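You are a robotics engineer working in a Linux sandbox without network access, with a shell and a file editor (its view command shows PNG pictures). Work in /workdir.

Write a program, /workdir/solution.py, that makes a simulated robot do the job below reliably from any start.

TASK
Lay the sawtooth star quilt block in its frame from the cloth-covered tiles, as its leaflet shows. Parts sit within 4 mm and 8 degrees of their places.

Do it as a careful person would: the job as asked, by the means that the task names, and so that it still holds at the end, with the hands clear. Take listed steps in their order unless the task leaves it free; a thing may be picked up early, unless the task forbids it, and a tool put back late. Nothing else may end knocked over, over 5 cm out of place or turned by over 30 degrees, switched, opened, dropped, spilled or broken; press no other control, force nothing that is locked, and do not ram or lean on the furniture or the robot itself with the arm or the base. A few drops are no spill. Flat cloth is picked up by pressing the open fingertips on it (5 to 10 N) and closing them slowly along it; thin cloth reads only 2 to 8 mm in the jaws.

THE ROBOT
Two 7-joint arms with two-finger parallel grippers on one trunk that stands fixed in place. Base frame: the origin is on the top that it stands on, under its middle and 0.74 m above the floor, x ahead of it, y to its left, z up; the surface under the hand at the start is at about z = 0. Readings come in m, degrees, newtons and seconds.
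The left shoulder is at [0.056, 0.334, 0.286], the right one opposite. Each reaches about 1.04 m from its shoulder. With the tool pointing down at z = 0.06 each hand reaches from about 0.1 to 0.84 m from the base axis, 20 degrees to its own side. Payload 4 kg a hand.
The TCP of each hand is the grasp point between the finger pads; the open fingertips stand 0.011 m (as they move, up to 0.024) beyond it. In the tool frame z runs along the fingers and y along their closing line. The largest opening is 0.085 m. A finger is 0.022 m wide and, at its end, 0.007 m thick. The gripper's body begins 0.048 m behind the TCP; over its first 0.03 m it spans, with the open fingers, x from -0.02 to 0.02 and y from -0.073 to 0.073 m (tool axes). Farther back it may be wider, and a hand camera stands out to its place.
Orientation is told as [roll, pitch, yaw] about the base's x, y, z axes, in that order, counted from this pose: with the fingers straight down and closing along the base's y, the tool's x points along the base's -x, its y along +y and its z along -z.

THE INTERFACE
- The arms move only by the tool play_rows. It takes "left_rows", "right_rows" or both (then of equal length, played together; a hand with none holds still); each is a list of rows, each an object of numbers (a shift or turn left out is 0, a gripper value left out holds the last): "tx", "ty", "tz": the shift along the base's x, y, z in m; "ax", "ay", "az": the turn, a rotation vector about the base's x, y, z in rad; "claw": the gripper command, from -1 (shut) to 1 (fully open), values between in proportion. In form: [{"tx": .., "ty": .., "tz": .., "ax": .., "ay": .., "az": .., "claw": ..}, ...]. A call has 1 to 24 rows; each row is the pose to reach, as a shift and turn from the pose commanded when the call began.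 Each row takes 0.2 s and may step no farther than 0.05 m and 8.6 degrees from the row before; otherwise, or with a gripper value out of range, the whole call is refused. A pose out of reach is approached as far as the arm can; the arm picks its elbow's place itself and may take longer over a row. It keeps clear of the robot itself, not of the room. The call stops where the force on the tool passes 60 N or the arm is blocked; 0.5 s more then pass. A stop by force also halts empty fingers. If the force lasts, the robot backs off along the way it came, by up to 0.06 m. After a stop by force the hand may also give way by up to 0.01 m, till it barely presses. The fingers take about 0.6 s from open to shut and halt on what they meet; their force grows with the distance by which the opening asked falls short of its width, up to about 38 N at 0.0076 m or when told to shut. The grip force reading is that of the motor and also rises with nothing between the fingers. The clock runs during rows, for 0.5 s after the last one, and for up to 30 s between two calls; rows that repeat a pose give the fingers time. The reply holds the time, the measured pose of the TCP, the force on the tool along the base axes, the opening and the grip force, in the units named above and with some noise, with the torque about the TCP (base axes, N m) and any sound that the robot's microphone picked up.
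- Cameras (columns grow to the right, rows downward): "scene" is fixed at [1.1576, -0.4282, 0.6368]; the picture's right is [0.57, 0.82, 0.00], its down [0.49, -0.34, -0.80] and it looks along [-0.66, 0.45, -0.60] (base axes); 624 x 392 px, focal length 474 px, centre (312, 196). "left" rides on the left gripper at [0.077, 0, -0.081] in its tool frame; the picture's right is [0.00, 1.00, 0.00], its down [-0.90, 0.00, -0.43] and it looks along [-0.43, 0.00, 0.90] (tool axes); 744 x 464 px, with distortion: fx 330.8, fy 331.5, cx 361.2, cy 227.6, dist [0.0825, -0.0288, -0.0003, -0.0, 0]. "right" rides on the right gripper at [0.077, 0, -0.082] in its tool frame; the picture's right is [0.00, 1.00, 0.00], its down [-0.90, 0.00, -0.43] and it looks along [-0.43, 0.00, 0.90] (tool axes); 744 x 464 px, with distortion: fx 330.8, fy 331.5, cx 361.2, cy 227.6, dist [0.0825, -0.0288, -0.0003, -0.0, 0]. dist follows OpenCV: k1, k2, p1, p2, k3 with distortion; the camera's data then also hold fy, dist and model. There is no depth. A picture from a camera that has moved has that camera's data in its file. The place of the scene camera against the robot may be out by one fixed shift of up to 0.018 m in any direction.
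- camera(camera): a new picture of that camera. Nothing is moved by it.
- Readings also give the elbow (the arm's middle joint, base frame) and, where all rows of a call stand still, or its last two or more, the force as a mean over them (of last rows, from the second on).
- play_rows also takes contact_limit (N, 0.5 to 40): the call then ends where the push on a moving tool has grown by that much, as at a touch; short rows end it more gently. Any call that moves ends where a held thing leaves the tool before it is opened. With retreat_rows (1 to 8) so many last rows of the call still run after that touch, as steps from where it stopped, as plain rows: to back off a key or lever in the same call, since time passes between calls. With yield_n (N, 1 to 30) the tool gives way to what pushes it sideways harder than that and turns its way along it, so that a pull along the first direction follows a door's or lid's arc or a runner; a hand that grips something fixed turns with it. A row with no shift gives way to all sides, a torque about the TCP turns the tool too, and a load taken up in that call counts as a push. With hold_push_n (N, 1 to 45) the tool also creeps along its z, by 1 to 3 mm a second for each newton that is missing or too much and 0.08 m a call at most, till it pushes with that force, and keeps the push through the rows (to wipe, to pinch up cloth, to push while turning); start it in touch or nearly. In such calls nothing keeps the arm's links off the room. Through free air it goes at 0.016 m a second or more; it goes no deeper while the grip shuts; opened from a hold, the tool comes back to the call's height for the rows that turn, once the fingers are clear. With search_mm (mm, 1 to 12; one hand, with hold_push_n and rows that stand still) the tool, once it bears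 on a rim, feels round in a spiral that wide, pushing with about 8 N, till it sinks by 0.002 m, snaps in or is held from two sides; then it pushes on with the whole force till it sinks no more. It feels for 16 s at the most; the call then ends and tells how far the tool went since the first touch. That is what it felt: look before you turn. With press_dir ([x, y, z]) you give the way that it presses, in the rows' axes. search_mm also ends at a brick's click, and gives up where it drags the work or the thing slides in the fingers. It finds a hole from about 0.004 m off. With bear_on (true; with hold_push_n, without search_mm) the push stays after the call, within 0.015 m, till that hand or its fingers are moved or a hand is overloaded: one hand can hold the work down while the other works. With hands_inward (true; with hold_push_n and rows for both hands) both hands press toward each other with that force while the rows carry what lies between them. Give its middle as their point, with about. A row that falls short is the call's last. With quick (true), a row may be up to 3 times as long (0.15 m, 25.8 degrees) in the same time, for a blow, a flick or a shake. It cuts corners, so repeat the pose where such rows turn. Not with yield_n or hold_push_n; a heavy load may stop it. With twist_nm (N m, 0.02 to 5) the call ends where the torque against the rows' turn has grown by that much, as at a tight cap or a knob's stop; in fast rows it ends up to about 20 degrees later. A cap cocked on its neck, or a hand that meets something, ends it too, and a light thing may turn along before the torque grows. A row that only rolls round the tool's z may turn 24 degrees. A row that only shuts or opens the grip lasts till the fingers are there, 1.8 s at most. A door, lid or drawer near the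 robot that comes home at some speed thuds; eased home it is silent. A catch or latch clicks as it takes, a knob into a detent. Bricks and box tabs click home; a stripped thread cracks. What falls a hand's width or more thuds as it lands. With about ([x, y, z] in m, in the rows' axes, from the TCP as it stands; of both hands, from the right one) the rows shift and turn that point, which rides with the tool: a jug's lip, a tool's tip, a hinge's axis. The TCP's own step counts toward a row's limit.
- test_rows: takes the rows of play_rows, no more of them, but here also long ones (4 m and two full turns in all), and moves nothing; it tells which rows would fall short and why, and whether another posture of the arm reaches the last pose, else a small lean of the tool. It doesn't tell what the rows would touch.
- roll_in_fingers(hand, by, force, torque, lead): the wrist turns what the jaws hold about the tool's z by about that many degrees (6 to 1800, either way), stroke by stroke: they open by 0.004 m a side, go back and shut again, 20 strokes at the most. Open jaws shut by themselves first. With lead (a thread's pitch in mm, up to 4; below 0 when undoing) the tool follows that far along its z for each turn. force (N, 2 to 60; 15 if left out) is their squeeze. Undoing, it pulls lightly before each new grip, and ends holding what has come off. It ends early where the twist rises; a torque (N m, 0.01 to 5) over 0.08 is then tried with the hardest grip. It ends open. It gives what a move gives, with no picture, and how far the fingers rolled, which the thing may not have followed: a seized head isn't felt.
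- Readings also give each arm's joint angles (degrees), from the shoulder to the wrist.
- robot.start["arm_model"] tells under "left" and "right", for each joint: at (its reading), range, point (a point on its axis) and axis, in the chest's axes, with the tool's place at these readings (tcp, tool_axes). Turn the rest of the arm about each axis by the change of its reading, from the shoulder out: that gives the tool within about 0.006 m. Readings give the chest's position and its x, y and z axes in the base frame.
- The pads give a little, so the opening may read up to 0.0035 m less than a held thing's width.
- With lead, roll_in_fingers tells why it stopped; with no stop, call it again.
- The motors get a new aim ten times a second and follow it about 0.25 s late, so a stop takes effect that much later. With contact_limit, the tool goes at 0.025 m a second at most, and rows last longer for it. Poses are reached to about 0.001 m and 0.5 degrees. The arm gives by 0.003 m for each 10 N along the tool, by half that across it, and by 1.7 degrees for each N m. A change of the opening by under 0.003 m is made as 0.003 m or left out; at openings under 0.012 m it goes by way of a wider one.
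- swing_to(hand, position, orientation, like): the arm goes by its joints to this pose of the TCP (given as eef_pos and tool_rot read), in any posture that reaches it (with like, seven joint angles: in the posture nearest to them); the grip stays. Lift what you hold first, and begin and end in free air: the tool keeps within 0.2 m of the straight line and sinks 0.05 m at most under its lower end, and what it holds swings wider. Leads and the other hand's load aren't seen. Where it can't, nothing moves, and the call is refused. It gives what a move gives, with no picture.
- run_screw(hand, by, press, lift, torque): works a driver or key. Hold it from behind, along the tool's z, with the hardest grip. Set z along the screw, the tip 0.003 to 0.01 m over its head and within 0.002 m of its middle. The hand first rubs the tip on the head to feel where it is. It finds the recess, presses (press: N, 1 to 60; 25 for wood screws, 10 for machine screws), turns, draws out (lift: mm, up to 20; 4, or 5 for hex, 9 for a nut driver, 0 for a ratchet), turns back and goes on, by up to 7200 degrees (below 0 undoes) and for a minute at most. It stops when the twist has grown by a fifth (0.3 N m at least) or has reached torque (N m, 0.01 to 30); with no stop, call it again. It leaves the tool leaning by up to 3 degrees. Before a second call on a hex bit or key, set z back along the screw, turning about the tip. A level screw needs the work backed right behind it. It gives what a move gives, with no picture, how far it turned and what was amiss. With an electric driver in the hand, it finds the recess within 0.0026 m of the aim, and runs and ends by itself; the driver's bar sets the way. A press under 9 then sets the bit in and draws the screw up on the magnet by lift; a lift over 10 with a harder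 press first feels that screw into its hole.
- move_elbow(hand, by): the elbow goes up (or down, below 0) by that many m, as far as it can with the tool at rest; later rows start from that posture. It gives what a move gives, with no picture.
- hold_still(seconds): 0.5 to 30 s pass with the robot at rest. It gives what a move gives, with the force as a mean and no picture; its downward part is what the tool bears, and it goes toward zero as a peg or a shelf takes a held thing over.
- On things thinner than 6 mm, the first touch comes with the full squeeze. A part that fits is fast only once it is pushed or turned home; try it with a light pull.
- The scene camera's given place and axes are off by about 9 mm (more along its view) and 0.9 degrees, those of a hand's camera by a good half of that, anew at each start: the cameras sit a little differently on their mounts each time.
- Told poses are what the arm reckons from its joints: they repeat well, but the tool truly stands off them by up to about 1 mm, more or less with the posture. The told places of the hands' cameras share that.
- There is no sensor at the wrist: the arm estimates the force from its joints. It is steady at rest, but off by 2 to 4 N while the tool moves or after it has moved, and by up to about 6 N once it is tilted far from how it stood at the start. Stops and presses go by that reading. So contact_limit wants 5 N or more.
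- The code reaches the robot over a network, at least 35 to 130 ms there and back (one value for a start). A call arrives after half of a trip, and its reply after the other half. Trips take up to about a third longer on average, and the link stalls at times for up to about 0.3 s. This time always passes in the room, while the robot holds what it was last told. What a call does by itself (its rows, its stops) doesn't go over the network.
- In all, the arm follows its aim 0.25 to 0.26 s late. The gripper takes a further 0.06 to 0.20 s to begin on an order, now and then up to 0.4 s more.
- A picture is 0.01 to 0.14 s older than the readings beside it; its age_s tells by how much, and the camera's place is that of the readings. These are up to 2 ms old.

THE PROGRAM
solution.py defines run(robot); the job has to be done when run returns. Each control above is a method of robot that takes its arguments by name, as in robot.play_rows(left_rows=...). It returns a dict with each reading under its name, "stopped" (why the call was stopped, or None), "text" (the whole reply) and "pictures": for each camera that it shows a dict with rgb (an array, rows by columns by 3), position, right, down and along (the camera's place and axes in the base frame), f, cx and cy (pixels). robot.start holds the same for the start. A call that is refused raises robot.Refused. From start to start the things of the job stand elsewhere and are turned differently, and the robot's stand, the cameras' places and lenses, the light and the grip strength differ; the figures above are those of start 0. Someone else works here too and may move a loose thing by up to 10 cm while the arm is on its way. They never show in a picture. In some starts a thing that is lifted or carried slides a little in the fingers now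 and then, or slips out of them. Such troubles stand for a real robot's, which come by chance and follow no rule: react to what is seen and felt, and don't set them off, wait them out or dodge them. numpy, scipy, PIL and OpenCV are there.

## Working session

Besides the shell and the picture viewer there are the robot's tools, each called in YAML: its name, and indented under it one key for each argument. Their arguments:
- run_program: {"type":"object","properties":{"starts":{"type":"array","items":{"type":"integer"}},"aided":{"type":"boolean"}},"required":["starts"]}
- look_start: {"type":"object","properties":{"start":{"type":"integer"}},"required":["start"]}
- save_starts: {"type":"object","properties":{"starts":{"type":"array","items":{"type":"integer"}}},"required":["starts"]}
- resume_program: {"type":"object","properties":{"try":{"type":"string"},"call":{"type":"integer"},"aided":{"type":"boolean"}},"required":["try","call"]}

Start 0 reads:
time: 0.0
left_eef_pos: [0.3965, 0.2333, 0.3118]
left_tool_rot: [0.0, 0.0, 0.1]
left_contact_force: [0.0, 0.0, 0.0]
left_torque: [0.0, 0.0, 0.0]
left_width: 0.0851
left_gripper_force: 0.1
left_joint angles: [-42.9, 30.6, -90.4, 97.3, 30.8, 83.9, 128.7]
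left_elbow: [0.2049, 0.4811, 0.6511]
right_eef_pos: [0.4529, -0.078, 0.3398]
right_tool_rot: [0.0, 0.0, 0.0]
right_contact_force: [0.0, 0.0, 0.0]
right_torque: [0.0, 0.0, 0.0]
right_width: 0.0851
right_gripper_force: 0.0
right_joint angles: [20.7, 22.7, -18.5, 73.2, 7.0, 85.2, 141.5]
right_elbow: [0.212, -0.2788, 0.675]
chest position: [0.0, 0.0, 0.2857]
chest axes: [[1.0, 0.0004, 0.0], [-0.0004, 1.0, 0.0], [0.0, 0.0, 1.0]]
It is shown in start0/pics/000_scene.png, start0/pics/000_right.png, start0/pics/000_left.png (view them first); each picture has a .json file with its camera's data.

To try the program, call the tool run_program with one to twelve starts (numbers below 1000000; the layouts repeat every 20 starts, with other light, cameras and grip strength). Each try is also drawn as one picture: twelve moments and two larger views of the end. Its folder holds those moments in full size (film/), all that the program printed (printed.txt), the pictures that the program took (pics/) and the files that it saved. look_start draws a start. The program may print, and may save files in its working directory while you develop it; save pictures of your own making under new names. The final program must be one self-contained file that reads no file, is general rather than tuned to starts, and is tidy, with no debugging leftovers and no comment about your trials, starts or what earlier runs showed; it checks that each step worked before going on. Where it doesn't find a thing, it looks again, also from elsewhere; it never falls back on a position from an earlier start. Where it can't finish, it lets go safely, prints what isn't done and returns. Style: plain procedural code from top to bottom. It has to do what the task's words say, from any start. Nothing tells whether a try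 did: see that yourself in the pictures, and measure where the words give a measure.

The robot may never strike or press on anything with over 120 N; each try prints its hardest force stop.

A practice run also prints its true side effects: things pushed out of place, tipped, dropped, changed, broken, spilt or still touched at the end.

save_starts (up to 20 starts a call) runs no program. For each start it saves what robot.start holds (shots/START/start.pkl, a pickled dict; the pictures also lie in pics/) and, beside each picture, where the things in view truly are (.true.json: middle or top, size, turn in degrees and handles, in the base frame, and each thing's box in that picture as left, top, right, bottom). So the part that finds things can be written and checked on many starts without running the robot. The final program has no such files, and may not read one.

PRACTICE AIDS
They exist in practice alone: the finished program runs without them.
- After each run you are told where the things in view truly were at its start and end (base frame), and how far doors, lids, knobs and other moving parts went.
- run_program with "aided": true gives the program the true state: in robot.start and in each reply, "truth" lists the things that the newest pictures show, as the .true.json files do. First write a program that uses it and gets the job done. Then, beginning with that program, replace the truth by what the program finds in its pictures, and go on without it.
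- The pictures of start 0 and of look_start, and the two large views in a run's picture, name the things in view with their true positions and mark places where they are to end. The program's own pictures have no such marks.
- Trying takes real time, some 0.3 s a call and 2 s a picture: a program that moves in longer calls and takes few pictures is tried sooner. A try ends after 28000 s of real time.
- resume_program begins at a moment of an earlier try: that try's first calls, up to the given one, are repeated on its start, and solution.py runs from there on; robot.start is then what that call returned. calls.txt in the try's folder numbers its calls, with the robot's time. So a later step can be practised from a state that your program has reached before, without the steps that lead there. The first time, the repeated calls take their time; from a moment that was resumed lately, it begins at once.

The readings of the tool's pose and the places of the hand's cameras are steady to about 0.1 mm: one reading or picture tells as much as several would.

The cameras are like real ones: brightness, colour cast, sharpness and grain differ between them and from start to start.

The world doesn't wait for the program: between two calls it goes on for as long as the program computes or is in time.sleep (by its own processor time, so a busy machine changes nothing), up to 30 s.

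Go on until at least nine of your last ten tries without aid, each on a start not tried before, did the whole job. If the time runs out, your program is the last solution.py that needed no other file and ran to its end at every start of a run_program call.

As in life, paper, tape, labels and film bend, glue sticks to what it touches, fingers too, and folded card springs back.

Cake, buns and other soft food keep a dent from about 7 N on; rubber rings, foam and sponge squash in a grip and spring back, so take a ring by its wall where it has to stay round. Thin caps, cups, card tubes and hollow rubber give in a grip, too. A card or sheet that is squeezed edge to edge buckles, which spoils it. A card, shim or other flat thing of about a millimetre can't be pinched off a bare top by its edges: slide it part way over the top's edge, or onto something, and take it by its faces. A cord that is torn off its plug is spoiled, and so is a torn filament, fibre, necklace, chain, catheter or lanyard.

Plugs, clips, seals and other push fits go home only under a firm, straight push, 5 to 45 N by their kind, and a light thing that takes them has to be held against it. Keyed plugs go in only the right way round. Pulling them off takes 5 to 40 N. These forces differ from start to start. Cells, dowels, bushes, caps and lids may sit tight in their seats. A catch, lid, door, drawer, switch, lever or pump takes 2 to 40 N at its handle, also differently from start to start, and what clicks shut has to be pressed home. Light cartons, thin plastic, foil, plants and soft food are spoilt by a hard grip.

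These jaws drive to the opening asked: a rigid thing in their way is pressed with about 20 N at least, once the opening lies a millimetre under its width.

```bash
cd /workdir; ls -laR . | head -50; cat start0/pics/*.json; nproc; free -g
```

```text
.:
total 16
drwxr-xr-x  4 agent agent 4096 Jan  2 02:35 .
drwxr-xr-x 22 root  root  4096 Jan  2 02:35 ..
drwxr-xr-x  2 agent agent 4096 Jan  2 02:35 pics
drwxr-xr-x  3 agent agent 4096 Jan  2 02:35 start0

./pics:
total 8
drwxr-xr-x 2 agent agent 4096 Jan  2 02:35 .
drwxr-xr-x 4 agent agent 4096 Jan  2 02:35 ..

./start0:
total 12
drwxr-xr-x 3 agent agent 4096 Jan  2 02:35 .
drwxr-xr-x 4 agent agent 4096 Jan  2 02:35 ..
drwxr-xr-x 2 agent agent 4096 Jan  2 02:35 pics

./start0/pics:
total 1492
drwxr-xr-x 2 agent agent   4096 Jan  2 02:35 .
drwxr-xr-x 3 agent agent   4096 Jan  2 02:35 ..
-rw-r--r-- 1 agent agent    269 Jan  1  1970 000_left.json
-rw-r--r-- 1 agent agent 535076 Jan  1  1970 000_left.png
-rw-r--r-- 1 agent agent    272 Jan  1  1970 000_right.json
-rw-r--r-- 1 agent agent 568068 Jan  1  1970 000_right.png
-rw-r--r-- 1 agent agent    198 Jan  1  1970 000_scene.json
-rw-r--r-- 1 agent agent 399262 Jan  1  1970 000_scene.png
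{"position": [0.3194, 0.2337, 0.3946], "right": [-0.0006, 1.0, 0.0012], "down": [0.9027, 0.0, 0.4302], "along": [0.4302, 0.0014, -0.9027], "f": 330.8, "cx": 361.2, "cy": 227.6, "fy": 331.5, "dist": [0.0825, -0.0288, -0.0003, -0.0, 0], "model": "radial", "age_s": 0.035}{"position": [0.375, -0.0784, 0.4225], "right": [0.0015, 1.0, 0.0019], "down": [0.9033, -0.0021, 0.4289], "along": [0.4289, 0.0011, -0.9033], "f": 330.8, "cx": 361.2, "cy": 227.6, "fy": 331.5, "dist": [0.0825, -0.0288, -0.0003, -0.0, 0], "model": "radial", "age_s": 0.047}{"position": [1.1576, -0.4282, 0.6368], "right": [0.5677, 0.8232, 0.0], "down": [0.4933, -0.3401, -0.8006], "along": [-0.6591, 0.4545, -0.5992], "f": 473.9, "cx": 312.0, "cy": 196.0, "age_s": 0.044}2
               total        used        free      shared  buff/cache   available
Mem:               3           0           3           0           0           3
Swap:              0           0           0
```

View /workdir/start0/pics/000_scene.png

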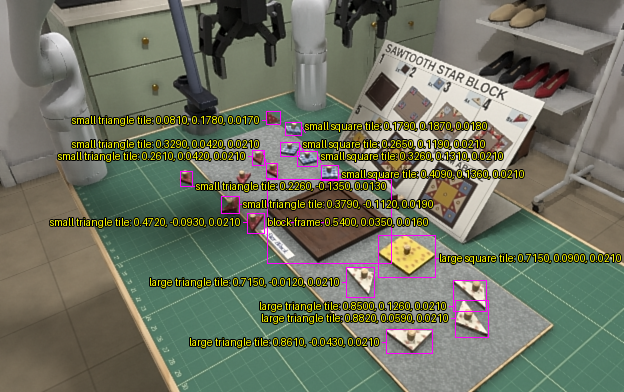

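View /workdir/start0/pics/000_right.png

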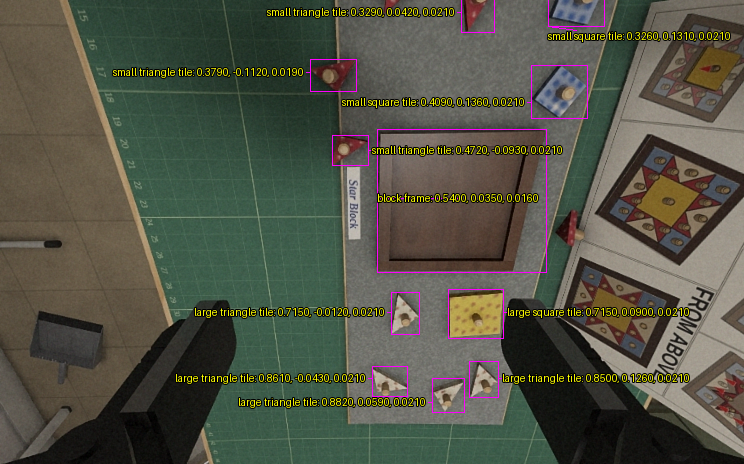

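View /workdir/start0/pics/000_left.png

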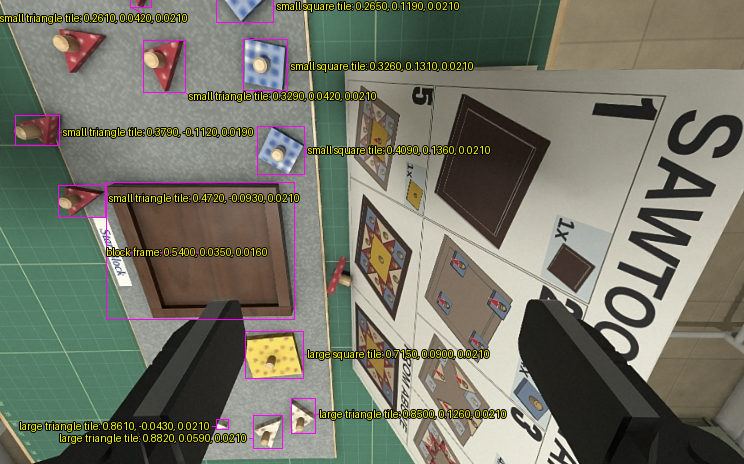

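save_starts:
  starts: [0,1,2,3,4,5,6,7,8,9,10,11,12,13,14,15,16,17,18,19]

```text
shots/0: start.pkl, pics/000_scene.true.json, pics/000_right.true.json, pics/000_left.true.json
shots/1: start.pkl, pics/000_scene.true.json, pics/000_right.true.json, pics/000_left.true.json
shots/2: start.pkl, pics/000_scene.true.json, pics/000_right.true.json, pics/000_left.true.json
shots/3: start.pkl, pics/000_scene.true.json, pics/000_right.true.json, pics/000_left.true.json
shots/4: start.pkl, pics/000_scene.true.json, pics/000_right.true.json, pics/000_left.true.json
shots/5: start.pkl, pics/000_scene.true.json, pics/000_right.true.json, pics/000_left.true.json
shots/6: start.pkl, pics/000_scene.true.json, pics/000_right.true.json, pics/000_left.true.json
shots/7: start.pkl, pics/000_scene.true.json, pics/000_right.true.json, pics/000_left.true.json
shots/8: start.pkl, pics/000_scene.true.json, pics/000_right.true.json, pics/000_left.true.json
shots/9: start.pkl, pics/000_scene.true.json, pics/000_right.true.json, pics/000_left.true.json
shots/10: start.pkl, pics/000_scene.true.json, pics/000_right.true.json, pics/000_left.true.json
shots/11: start.pkl, pics/000_scene.true.json, pics/000_right.true.json, pics/000_left.true.json
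shots/12: start.pkl, pics/000_scene.true.json, pics/000_right.true.json, pics/000_left.true.json
shots/13: start.pkl, pics/000_scene.true.json, pics/000_right.true.json, pics/000_left.true.json
shots/14: start.pkl, pics/000_scene.true.json, pics/000_right.true.json, pics/000_left.true.json
shots/15: start.pkl, pics/000_scene.true.json, pics/000_right.true.json, pics/000_left.true.json
shots/16: start.pkl, pics/000_scene.true.json, pics/000_right.true.json, pics/000_left.true.json
shots/17: start.pkl, pics/000_scene.true.json, pics/000_right.true.json, pics/000_left.true.json
shots/18: start.pkl, pics/000_scene.true.json, pics/000_right.true.json, pics/000_left.true.json
shots/19: start.pkl, pics/000_scene.true.json, pics/000_right.true.json, pics/000_left.true.json
```

```bash
cd /workdir; ls -R shots/0; cat shots/0/pics/000_scene.true.json; echo; python3 -c "
import pickle
s=pickle.load(open('shots/0/start.pkl','rb'))
for k,v in s.items():
    if k=='pictures':
        for c,p in v.items(): print(c,{a:(b.shape if a=='rgb' else b) for a,b in p.items()})
    else: print(k,repr(v))
"; python3 -V; python3 -c "import cv2, scipy, numpy; print(cv2.__version__, scipy.__version__, numpy.__version__)"; pip list 2>/dev/null
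```

```text
shots/0:
pics
start.pkl

shots/0/pics:
000_left.json
000_left.png
000_left.true.json
000_right.json
000_right.png
000_right.true.json
000_scene.json
000_scene.png
000_scene.true.json
{"time_s": 0.0, "things": [{"name": "block frame", "centre": [0.54, 0.035, 0.016], "size": [0.185, 0.185, 0.015], "yaw": 0.0, "tilt": 0, "foot_top_z": [0.008, 0.023], "box": [267, 179, 391, 263]}, {"name": "large square tile", "centre": [0.715, 0.09, 0.021], "size": [0.075, 0.075, 0.026], "yaw": 6.0, "tilt": 0, "foot_top_z": [0.008, 0.034], "box": [378, 235, 435, 277]}, {"name": "small square tile", "centre": [0.265, 0.119, 0.021], "size": [0.037, 0.037, 0.026], "yaw": 36.0, "tilt": 0, "foot_top_z": [0.008, 0.034], "box": [280, 142, 299, 156]}, {"name": "large triangle tile", "centre": [0.715, -0.012, 0.021], "size": [0.074, 0.037, 0.026], "yaw": -6.0, "tilt": 0, "foot_top_z": [0.008, 0.034], "box": [346, 267, 374, 297]}, {"name": "small triangle tile", "centre": [0.081, 0.178, 0.017], "size": [0.037, 0.037, 0.026], "yaw": 177.0, "tilt": 106, "foot_top_z": [-0.005, 0.038], "box": [266, 111, 280, 124]}, {"name": "small triangle tile", "centre": [0.226, -0.135, 0.013], "size": [0.037, 0.037, 0.026], "yaw": 27.0, "tilt": 0, "foot_top_z": [0.0, 0.026], "box": [180, 171, 192, 186]}, {"name": "small square tile", "centre": [0.179, 0.187, 0.018], "size": [0.037, 0.037, 0.026], "yaw": -22.0, "tilt": 14, "foot_top_z": [0.0, 0.037], "box": [285, 122, 301, 135]}, {"name": "large triangle tile", "centre": [0.861, -0.043, 0.021], "size": [0.074, 0.037, 0.026], "yaw": -126.0, "tilt": 0, "foot_top_z": [0.008, 0.034], "box": [386, 329, 432, 353]}, {"name": "small triangle tile", "centre": [0.261, 0.042, 0.021], "size": [0.037, 0.037, 0.026], "yaw": 7.0, "tilt": 0, "foot_top_z": [0.008, 0.034],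 "box": [252, 150, 264, 165]}, {"name": "small triangle tile", "centre": [0.472, -0.093, 0.021], "size": [0.037, 0.037, 0.026], "yaw": -12.0, "tilt": 0, "foot_top_z": [0.008, 0.034], "box": [247, 213, 264, 233]}, {"name": "small square tile", "centre": [0.326, 0.131, 0.021], "size": [0.037, 0.037, 0.026], "yaw": -11.0, "tilt": 0, "foot_top_z": [0.008, 0.034], "box": [297, 151, 317, 166]}, {"name": "large triangle tile", "centre": [0.882, 0.059, 0.021], "size": [0.074, 0.037, 0.026], "yaw": 161.0, "tilt": 0, "foot_top_z": [0.008, 0.034], "box": [455, 300, 488, 337]}, {"name": "small triangle tile", "centre": [0.329, 0.042, 0.021], "size": [0.037, 0.037, 0.026], "yaw": 14.0, "tilt": 0, "foot_top_z": [0.008, 0.034], "box": [266, 163, 277, 178]}, {"name": "small triangle tile", "centre": [0.379, -0.112, 0.019], "size": [0.037, 0.037, 0.026], "yaw": 146.0, "tilt": 17, "foot_top_z": [-0.001, 0.04], "box": [221, 196, 239, 213]}, {"name": "small square tile", "centre": [0.409, 0.136, 0.021], "size": [0.037, 0.037, 0.026], "yaw": 148.0, "tilt": 0, "foot_top_z": [0.008, 0.034], "box": [321, 165, 338, 180]}, {"name": "large triangle tile", "centre": [0.85, 0.126, 0.021], "size": [0.074, 0.037, 0.026], "yaw": -3.0, "tilt": 0, "foot_top_z": [0.008, 0.034], "box": [453, 280, 486, 311]}]}
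stopped None
text 'time: 0.0\nleft_eef_pos: [0.3965, 0.2333, 0.3118]\nleft_tool_rot: [0.0, 0.0, 0.1]\nleft_contact_force: [0.0, 0.0, 0.0]\nleft_torque: [0.0, 0.0, 0.0]\nleft_width: 0.0851\nleft_gripper_force: 0.1\nleft_joint angles: [-42.9, 30.6, -90.4, 97.3, 30.8, 83.9, 128.7]\nleft_elbow: [0.2049, 0.4811, 0.6511]\nright_eef_pos: [0.4529, -0.078, 0.3398]\nright_tool_rot: [0.0, 0.0, 0.0]\nright_contact_force: [0.0, 0.0, 0.0]\nright_torque: [0.0, 0.0, 0.0]\nright_width: 0.0851\nright_gripper_force: 0.0\nright_joint angles: [20.7, 22.7, -18.5, 73.2, 7.0, 85.2, 141.5]\nright_elbow: [0.212, -0.2788, 0.675]\nchest position: [0.0, 0.0, 0.2857]\nchest axes: [[1.0, 0.0004, 0.0], [-0.0004, 1.0, 0.0], [0.0, 0.0, 1.0]]'
time 0.0
left_eef_pos [0.3965, 0.2333, 0.3118]
left_tool_rot [0.0, 0.0, 0.1]
left_contact_force [0.0, 0.0, 0.0]
left_torque [0.0, 0.0, 0.0]
left_width 0.0851
left_gripper_force 0.1
left_joint angles [-42.9, 30.6, -90.4, 97.3, 30.8, 83.9, 128.7]
left_elbow [0.2049, 0.4811, 0.6511]
right_eef_pos [0.4529, -0.078, 0.3398]
right_tool_rot [0.0, 0.0, 0.0]
right_contact_force [0.0, 0.0, 0.0]
right_torque [0.0, 0.0, 0.0]
right_width 0.0851
right_gripper_force 0.0
right_joint angles [20.7, 22.7, -18.5, 73.2, 7.0, 85.2, 141.5]
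right_elbow [0.212, -0.2788, 0.675]
chest position [0.0, 0.0, 0.2857]
chest axes [[1.0, 0.0004, 0.0], [-0.0004, 1.0, 0.0], [0.0, 0.0, 1.0]]
scene {'position': array([ 1.1576, -0.4282,  0.6368]), 'right': array([0.5677, 0.8232, 0.    ]), 'down': array([ 0.4933, -0.3401, -0.8006]), 'along': array([-0.6591,  0.4545, -0.5992]), 'f': 473.9, 'cx': 312.0, 'cy': 196.0, 'age_s': 0.044, 'rgb': (392, 624, 3)}
right {'position': array([ 0.375 , -0.0784,  0.4225]), 'right': array([0.0015, 1.    , 0.0019]), 'down': array([ 0.9033, -0.0021,  0.4289]), 'along': array([ 0.4289,  0.0011, -0.9033]), 'f': 330.8, 'cx': 361.2, 'cy': 227.6, 'fy': 331.5, 'dist': array([ 0.0825, -0.0288, -0.0003, -0.    ,  0.    ]), 'model': 'radial', 'age_s': 0.047, 'rgb': (464, 744, 3)}
left {'position': array([0.3194, 0.2337, 0.3946]), 'right': array([-6.0e-04,  1.0e+00,  1.2e-03]), 'down': array([0.9027, 0.    , 0.4302]), 'along': array([ 0.4302,  0.0014, -0.9027]), 'f': 330.8, 'cx': 361.2, 'cy': 227.6, 'fy': 331.5, 'dist': array([ 0.0825, -0.0288, -0.0003, -0.    ,  0.    ]), 'model': 'radial', 'age_s': 0.035, 'rgb': (464, 744, 3)}
arm_model {'left': {'at': [-42.88, 30.61, -90.45, 97.28, 30.83, 83.93, 128.73], 'range': [[-175.0, 175.0], [-126.0, 126.0], [-175.0, 175.0], [2.0, 145.0], [-175.0, 175.0], [-117.0, 117.0], [-175.0, 175.0]], 'point': [[0.06, 0.33, -0.1283], [0.0563, 0.3339, 0.0], [0.1305, 0.4115, 0.1811], [0.205, 0.4807, 0.3654], [0.3307, 0.3154, 0.3467], [0.3965, 0.2332, 0.3356], [0.3965, 0.233, 0.1681]], 'axis': [[0.0, 0.0, -1.0], [-0.6804, 0.7328, 0.0], [0.3732, 0.3465, 0.8606], [0.636, 0.5798, -0.5092], [0.6227, -0.7753, -0.1051], [0.7797, 0.6262, 0.0004], [0.0007, -0.0002, -1.0]], 'slides': [False, False, False, False, False, False, False], 'tcp': [0.3966, 0.233, 0.0261], 'tool_axes': [[-1.0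, -0.0006, -0.0007], [-0.0006, 1.0, -0.0002], [0.0007, -0.0002, -1.0]]}, 'right': {'at': [20.72, 22.69, -18.52, 73.22, 7.01, 85.21, 141.45], 'range': [[-175.0, 175.0], [-126.0, 126.0], [-175.0, 175.0], [2.0, 145.0], [-175.0, 175.0], [-117.0, 117.0], [-175.0, 175.0]], 'point': [[0.06, -0.33, -0.1283], [0.0619, -0.335, 0.0], [0.14, -0.3123, 0.1941], [0.2121, -0.2786, 0.389], [0.3707, -0.1443, 0.3723], [0.4532, -0.0785, 0.3635], [0.453, -0.0782, 0.196]], 'axis': [[0.0, 0.0, 1.0], [-0.3538, 0.9353, 0.0], [-0.3607, -0.1364, -0.9226], [-0.6096, 0.7832, 0.1225], [-0.78, -0.6202, 0.0838], [-0.6223, 0.7828, 0.001], [0.0007, -0.0007, 1.0]], 'slides': [False, False, False, False, False, False, False], 'tcp': [0.4529, -0.0781, 0.054], 'tool_axes': [[-1.0, 0.0011, 0.0008], [0.0011, 1.0, 0.0007], [-0.0007, 0.0007, -1.0]]}}
Python 3.13.15
4.12.0 1.16.1 2.3.5
```

```bash
cd /workdir; mkdir -p v; python3 -c "
import cv2, numpy as np
for g in range(5):
  ims=[cv2.imread(f'shots/{i}/pics/000_scene.png') for i in range(g*4,g*4+4)]
  ims=[cv2.resize(i,None,fx=1.5,fy=1.5,interpolation=cv2.INTER_CUBIC) for i in ims]
  cv2.imwrite(f'v/sc{g}.png',np.vstack([np.hstack(ims[:2]),np.hstack(ims[2:])]))
"; python3 -c "
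import json,glob
for i in range(20):
    th={}
    for c in ['scene','left','right']:
        for t in json.load(open(f'shots/{i}/pics/000_{c}.true.json'))['things']:
            th[(t['name'],tuple(t['centre']))]=t
    print('start',i,len(th))
    for k in sorted(th):
        t=th[k]; print('   ',t['name'][:-5] if 'tile' in t['name'] else t['name'],t['centre'][:2],t['yaw'],t['tilt'] or '',t['foot_top_z'], t['size'] if 'frame' in t['name'] else '')
" > truths.txt; head -110 truths.txt
```

```text
start 0 16
    block frame [0.54, 0.035] 0.0  [0.008, 0.023] [0.185, 0.185, 0.015]
    large square [0.715, 0.09] 6.0  [0.008, 0.034] 
    large triangle [0.715, -0.012] -6.0  [0.008, 0.034] 
    large triangle [0.85, 0.126] -3.0  [0.008, 0.034] 
    large triangle [0.861, -0.043] -126.0  [0.008, 0.034] 
    large triangle [0.882, 0.059] 161.0  [0.008, 0.034] 
    small square [0.179, 0.187] -22.0 14 [0.0, 0.037] 
    small square [0.265, 0.119] 36.0  [0.008, 0.034] 
    small square [0.326, 0.131] -11.0  [0.008, 0.034] 
    small square [0.409, 0.136] 148.0  [0.008, 0.034] 
    small triangle [0.081, 0.178] 177.0 106 [-0.005, 0.038] 
    small triangle [0.226, -0.135] 27.0  [0.0, 0.026] 
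    small triangle [0.261, 0.042] 7.0  [0.008, 0.034] 
    small triangle [0.329, 0.042] 14.0  [0.008, 0.034] 
    small triangle [0.379, -0.112] 146.0 17 [-0.001, 0.04] 
    small triangle [0.472, -0.093] -12.0  [0.008, 0.034] 
start 1 16
    block frame [0.54, 0.035] 0.0  [0.008, 0.023] [0.185, 0.185, 0.015]
    large square [0.741, 0.081] 8.0  [0.008, 0.034] 
    large triangle [0.715, -0.012] -6.0  [0.008, 0.034] 
    large triangle [0.819, 0.189] -88.0 10 [-0.001, 0.038] 
    large triangle [0.87, 0.049] 130.0  [0.008, 0.034] 
    large triangle [0.912, -0.089] -98.0  [0.008, 0.034] 
    small square [0.147, 0.093] -95.0  [0.008, 0.034] 
    small square [0.254, 0.11] -3.0  [0.008, 0.034] 
    small square [0.388, 0.149] 130.0  [0.008, 0.034] 
    small square [0.582, 0.165] 158.0  [0.008, 0.034] 
    small triangle [0.095, 0.157] 89.0 17 [-0.001, 0.035] 
    small triangle [0.211, -0.128] -27.0 15 [0.0, 0.034] 
    small triangle [0.242, -0.044] -30.0  [0.008, 0.034] 
    small triangle [0.247, 0.051] 24.0  [0.008, 0.034] 
    small triangle [0.329, 0.042] 14.0  [0.008, 0.034] 
    small triangle [0.383, -0.216] 161.0  [0.0, 0.026] 
start 2 16
    block frame [0.551, 0.075] 101.0  [0.008, 0.023] [0.185, 0.185, 0.015]
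    large square [0.715, 0.09] 6.0  [0.008, 0.034] 
    large triangle [0.794, 0.142] -98.0  [0.008, 0.034] 
    large triangle [0.811, 0.053] 28.0  [0.008, 0.034] 
    large triangle [0.864, -0.06] 78.0  [0.008, 0.034] 
    large triangle [0.879, 0.143] 60.0  [0.008, 0.034] 
    small square [0.103, 0.007] -80.0 20 [0.0, 0.039] 
    small square [0.308, 0.169] 14.0  [0.008, 0.034] 
    small square [0.323, 0.11] 6.0  [0.008, 0.034] 
    small square [0.392, 0.11] 15.0  [0.008, 0.034] 
    small triangle [0.084, 0.167] 71.0 90 [-0.026, 0.026] 
    small triangle [0.165, -0.073] -61.0  [0.008, 0.034] 
    small triangle [0.245, 0.099] -122.0  [0.008, 0.034] 
    small triangle [0.288, -0.271] -132.0  [0.0, 0.026] 
    small triangle [0.312, -0.131] -144.0 21 [-0.01, 0.033] 
    small triangle [0.329, 0.042] 14.0  [0.008, 0.034] 
start 3 16
    block frame [0.54, 0.035] 0.0  [0.008, 0.023] [0.185, 0.185, 0.015]
    large square [0.745, 0.09] -114.0  [0.008, 0.034] 
    large triangle [0.715, -0.012] -6.0  [0.008, 0.034] 
    large triangle [0.867, 0.146] -158.0  [0.008, 0.034] 
    large triangle [0.901, -0.109] 49.0 12 [0.0, 0.041] 
    large triangle [0.919, -0.007] 62.0  [0.008, 0.034] 
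    small square [0.206, 0.186] -128.0 14 [0.0, 0.038] 
    small square [0.264, 0.096] 179.0  [0.008, 0.034] 
    small square [0.323, 0.11] 6.0  [0.008, 0.034] 
    small square [0.403, 0.119] -130.0  [0.008, 0.034] 
    small triangle [0.112, -0.08] -137.0  [0.008, 0.034] 
    small triangle [0.126, 0.097] -105.0  [0.008, 0.034] 
    small triangle [0.209, -0.119] -2.0 17 [0.0, 0.035] 
    small triangle [0.242, 0.032] 44.0  [0.008, 0.034] 
    small triangle [0.293, -0.112] 77.0 23 [0.0, 0.038] 
    small triangle [0.338, 0.163] 95.0  [0.008, 0.034] 
start 4 16
    block frame [0.54, 0.035] 0.0  [0.008, 0.023] [0.185, 0.185, 0.015]
    large square [0.715, 0.078] -38.0  [0.008, 0.034] 
    large triangle [0.715, -0.012] -6.0  [0.008, 0.034] 
    large triangle [0.827, 0.143] 36.0  [0.008, 0.034] 
    large triangle [0.861, -0.099] 139.0  [0.008, 0.034] 
    large triangle [0.931, 0.009] 129.0  [0.008, 0.034] 
    small square [0.096, 0.141] -33.0 13 [0.0, 0.037] 
    small square [0.164, 0.184] 42.0 15 [0.0, 0.038] 
    small square [0.334, 0.148] -11.0  [0.008, 0.034] 
    small square [0.46, 0.171] -174.0  [0.008, 0.034] 
    small triangle [0.112, -0.005] 104.0  [0.008, 0.034] 
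    small triangle [0.261, 0.09] -53.0  [0.008, 0.034] 
    small triangle [0.262, -0.032] -3.0  [0.008, 0.034] 
    small triangle [0.294, -0.089] 52.0  [0.008, 0.034] 
    small triangle [0.329, -0.163] -122.0  [0.0, 0.026] 
    small triangle [0.549, 0.177] -155.0 23 [0.0, 0.043] 
start 5 16
    block frame [0.564, 0.046] 1.0  [0.008, 0.023] [0.185, 0.185, 0.015]
    large square [0.718, 0.119] 167.0  [0.008, 0.034] 
    large triangle [0.809, 0.024] 164.0  [0.008, 0.034] 
    large triangle [0.824, -0.119] 91.0 10 [0.0, 0.038] 
    large triangle [0.853, 0.195] 46.0 16 [-0.008, 0.039] 
    large triangle [0.924, 0.051] 157.0  [0.008, 0.034] 
    small square [0.102, 0.131] 6.0 21 [0.0, 0.038] 
    small square [0.199, 0.191] -73.0 13 [0.0, 0.036] 
    small square [0.335, 0.115] -149.0  [0.008, 0.034] 
    small square [0.431, 0.164] -166.0  [0.008, 0.034] 
    small triangle [0.18, 0.068] 108.0  [0.008, 0.034] 
    small triangle [0.262, -0.131] 137.0 14 [0.0, 0.034] 
    small triangle [0.266, 0.148] -68.0  [0.008, 0.034] 
    small triangle [0.329, 0.042] 14.0  [0.008, 0.034] 
    small triangle [0.341, -0.105] 37.0 25 [0.0, 0.045] 
    small triangle [0.425, -0.183] -30.0  [0.0, 0.026] 
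start 6 16
    block frame [0.54, 0.035] 0.0  [0.008, 0.023] [0.185, 0.185, 0.015]
    large square [0.715, 0.09] 6.0  [0.008, 0.034] 
    large triangle [0.801, -0.014] 104.0  [0.008, 0.034] 
    large triangle [0.802, 0.113] 67.0  [0.008, 0.034] 
    large triangle [0.838, -0.142] -78.0  [0.0, 0.026] 
    large triangle [0.899, 0.044] 6.0  [0.008, 0.034] 
    small square [0.13, 0.096] 13.0  [0.008, 0.034] 
```

View /workdir/v/sc0.png

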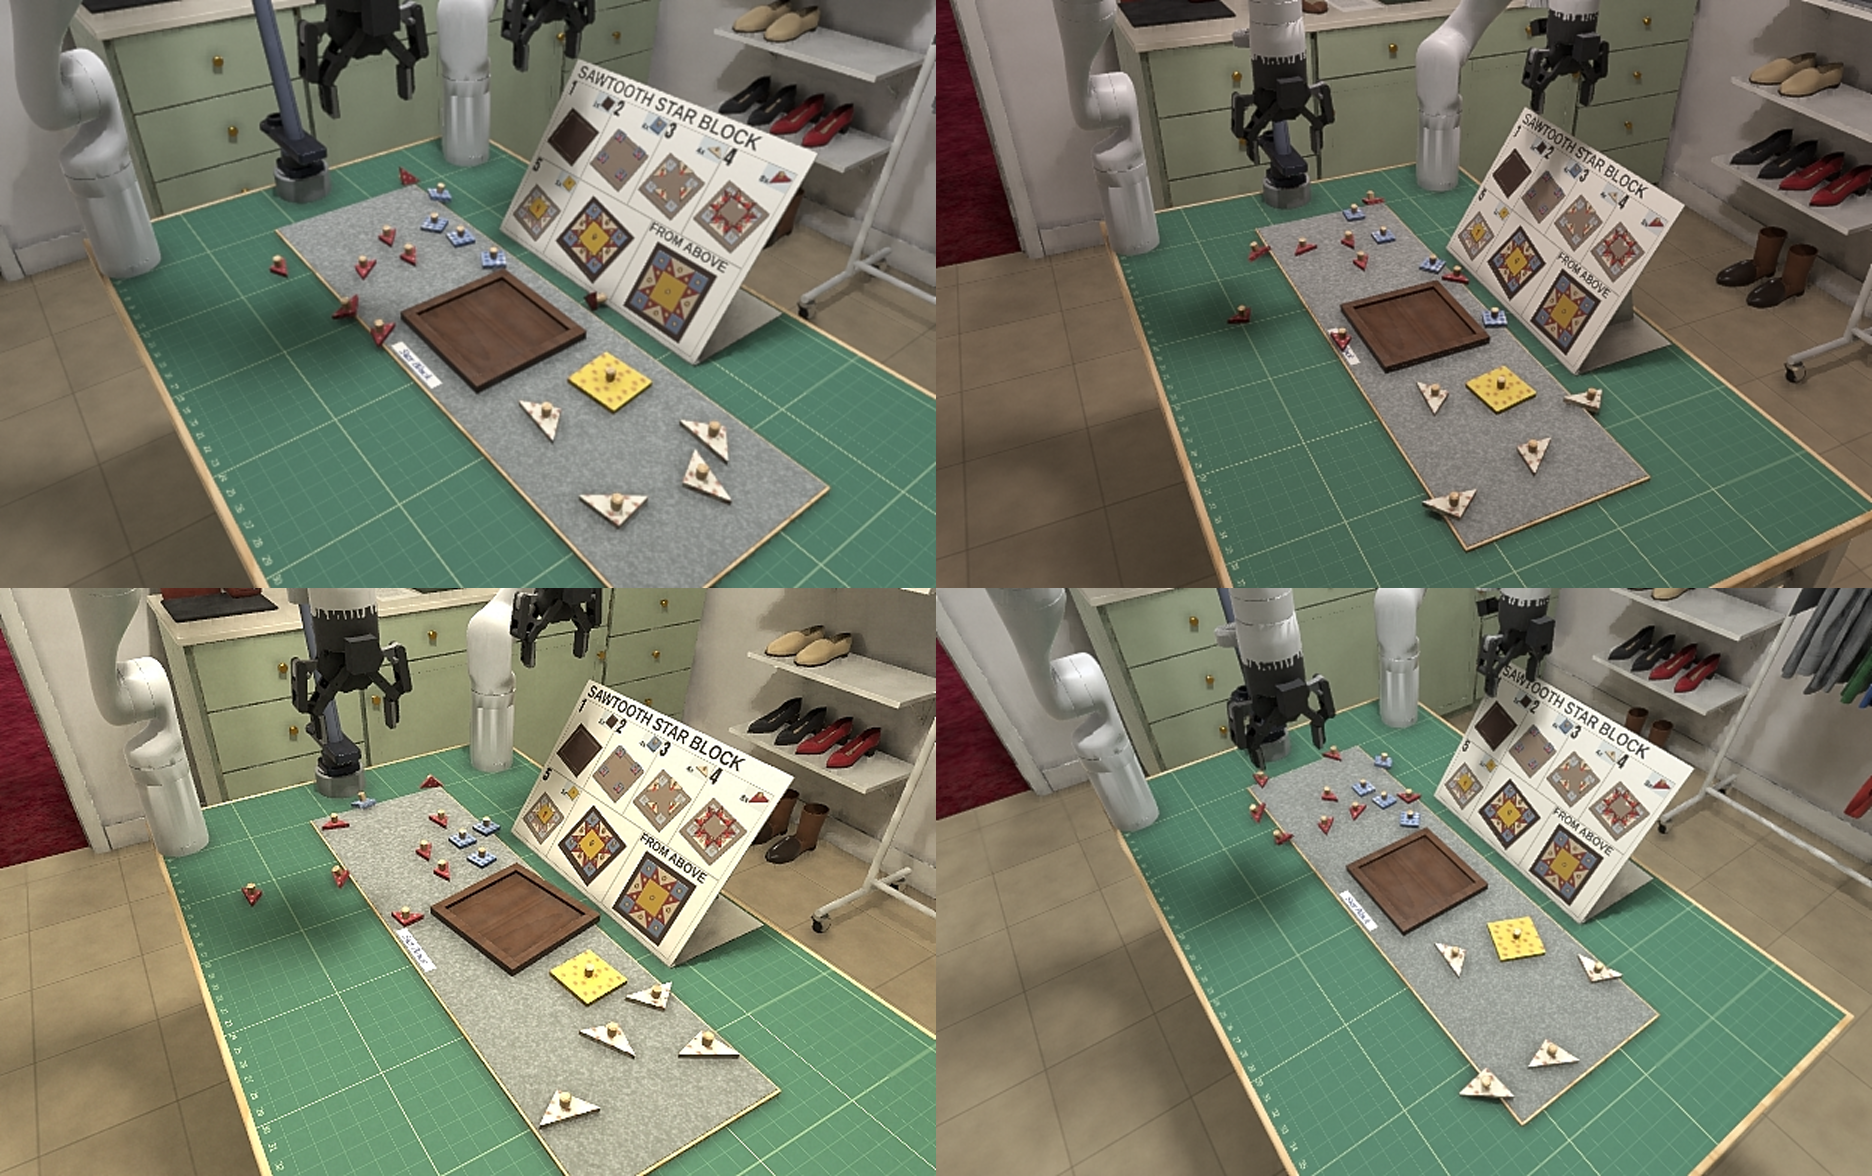

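```bash
cd /workdir; python3 -c "
import json,glob
for i in range(20):
    th={}
    for c in ['scene','left','right']:
        for t in json.load(open(f'shots/{i}/pics/000_{c}.true.json'))['things']:
            th[(t['name'],tuple(t['centre']))]=t
    print('start',i,len(th), [(t['centre'],t['yaw'],t['tilt']) for t in th.values() if 'frame' in t['name']])
    for k in sorted(th):
        t=th[k]
        if t['tilt']>24 or t['centre'][0]<0.13 or t['centre'][0]>0.9 or abs(t['centre'][1])>0.2: print('   ',t['name'][:-5] if 'tile' in t['name'] else t['name'],t['centre'],t['yaw'],t['tilt'] or '',t['foot_top_z'])
"
```

```text
start 0 16 [([0.54, 0.035, 0.016], 0.0, 0)]
    small triangle [0.081, 0.178, 0.017] 177.0 106 [-0.005, 0.038]
start 1 16 [([0.54, 0.035, 0.016], 0.0, 0)]
    large triangle [0.912, -0.089, 0.021] -98.0  [0.008, 0.034]
    small triangle [0.095, 0.157, 0.017] 89.0 17 [-0.001, 0.035]
    small triangle [0.383, -0.216, 0.013] 161.0  [0.0, 0.026]
start 2 16 [([0.551, 0.075, 0.016], 101.0, 0)]
    small square [0.103, 0.007, 0.019] -80.0 20 [0.0, 0.039]
    small triangle [0.084, 0.167, 0.0] 71.0 90 [-0.026, 0.026]
    small triangle [0.288, -0.271, 0.013] -132.0  [0.0, 0.026]
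start 3 16 [([0.54, 0.035, 0.016], 0.0, 0)]
    large triangle [0.901, -0.109, 0.02] 49.0 12 [0.0, 0.041]
    large triangle [0.919, -0.007, 0.021] 62.0  [0.008, 0.034]
    small triangle [0.112, -0.08, 0.021] -137.0  [0.008, 0.034]
    small triangle [0.126, 0.097, 0.021] -105.0  [0.008, 0.034]
start 4 16 [([0.54, 0.035, 0.016], 0.0, 0)]
    large triangle [0.931, 0.009, 0.021] 129.0  [0.008, 0.034]
    small square [0.096, 0.141, 0.018] -33.0 13 [0.0, 0.037]
    small triangle [0.112, -0.005, 0.021] 104.0  [0.008, 0.034]
start 5 16 [([0.564, 0.046, 0.016], 1.0, 0)]
    large triangle [0.924, 0.051, 0.021] 157.0  [0.008, 0.034]
    small square [0.102, 0.131, 0.019] 6.0 21 [0.0, 0.038]
    small triangle [0.341, -0.105, 0.022] 37.0 25 [0.0, 0.045]
start 6 16 [([0.54, 0.035, 0.016], 0.0, 0)]
start 7 16 [([0.54, 0.035, 0.016], 0.0, 0)]
    large triangle [0.94, 0.027, 0.021] -142.0  [0.008, 0.034]
    small square [0.103, 0.012, 0.02] 139.0 16 [0.0, 0.04]
start 8 15 [([0.54, 0.035, 0.016], 0.0, 0)]
    large triangle [0.937, -0.044, 0.021] -61.0  [0.008, 0.034]
    large triangle [0.938, 0.047, 0.021] -148.0  [0.008, 0.034]
    star block leaflet [0.576, 0.304, 0.133] 0.0  [0.0, 0.265]
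start 9 16 [([0.54, 0.035, 0.016], 0.0, 0)]
    small triangle [0.105, 0.027, 0.021] 109.0  [0.008, 0.034]
    small triangle [0.128, -0.06, 0.021] 66.0  [0.008, 0.034]
start 10 16 [([0.54, 0.035, 0.016], 0.0, 0)]
    large triangle [0.901, -0.101, 0.021] -72.0  [0.008, 0.034]
    large triangle [0.938, 0.055, 0.021] -76.0  [0.008, 0.034]
    small square [0.105, -0.006, 0.02] 26.0 19 [0.0, 0.04]
    small triangle [0.115, 0.071, 0.021] -131.0  [0.008, 0.034]
start 11 16 [([0.49, 0.035, 0.016], 0.0, 0)]
    small square [0.045, 0.083, 0.018] -147.0 13 [0.0, 0.036]
    small square [0.1, 0.154, 0.021] -99.0  [0.008, 0.034]
    small triangle [0.126, -0.117, 0.021] 122.0 35 [0.0, 0.042]
    small triangle [0.373, -0.211, 0.013] -76.0  [0.0, 0.026]
start 12 16 [([0.551, 0.034, 0.016], 0.0, 0)]
    small triangle [0.12, 0.078, 0.022] -49.0 23 [0.0, 0.044]
    small triangle [0.123, -0.021, 0.021] 70.0  [0.008, 0.034]
    small triangle [0.292, -0.136, 0.0] 175.0 90 [-0.026, 0.026]
start 13 16 [([0.54, 0.035, 0.016], 0.0, 0)]
    large triangle [0.911, 0.027, 0.021] 0.0  [0.008, 0.034]
    large triangle [0.917, -0.055, 0.021] -116.0  [0.008, 0.034]
    small triangle [0.129, 0.147, 0.021] 111.0  [0.008, 0.034]
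start 14 16 [([0.501, 0.076, 0.016], -79.0, 0)]
    small square [0.07, 0.159, 0.021] -69.0  [0.008, 0.034]
    small triangle [0.075, 0.043, 0.021] 173.0  [0.008, 0.034]
    small triangle [0.123, -0.033, 0.021] 21.0  [0.008, 0.034]
    small triangle [0.233, -0.254, 0.013] -148.0  [0.0, 0.026]
start 15 16 [([0.554, 0.037, 0.016], 1.0, 0)]
    large triangle [0.908, -0.042, 0.021] -33.0  [0.008, 0.034]
    large triangle [0.948, 0.059, 0.021] -135.0  [0.008, 0.034]
start 16 16 [([0.54, 0.082, 0.016], 90.0, 0)]
    large triangle [0.941, 0.066, 0.021] -50.0  [0.008, 0.034]
    small triangle [0.118, 0.143, 0.021] 152.0  [0.008, 0.034]
start 17 16 [([0.54, 0.035, 0.016], 0.0, 0)]
    large triangle [0.907, -0.108, 0.021] -63.0 11 [0.0, 0.042]
    large triangle [0.935, 0.004, 0.021] 136.0  [0.008, 0.034]
    small square [0.102, 0.142, 0.019] 145.0 16 [0.0, 0.039]
start 18 16 [([0.533, 0.032, 0.016], -1.0, 0)]
    small square [0.12, 0.156, 0.021] -28.0  [0.008, 0.034]
    small triangle [0.115, -0.047, 0.021] -99.0  [0.008, 0.034]
    small triangle [0.434, 0.194, 0.019] -169.0 85 [0.0, 0.039]
start 19 16 [([0.547, 0.088, 0.016], -83.0, 0)]
    large triangle [0.943, 0.028, 0.021] -33.0  [0.008, 0.034]
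    small triangle [0.094, 0.042, 0.017] 175.0 17 [-0.001, 0.035]
    small triangle [0.119, -0.024, 0.021] -71.0  [0.008, 0.034]
```

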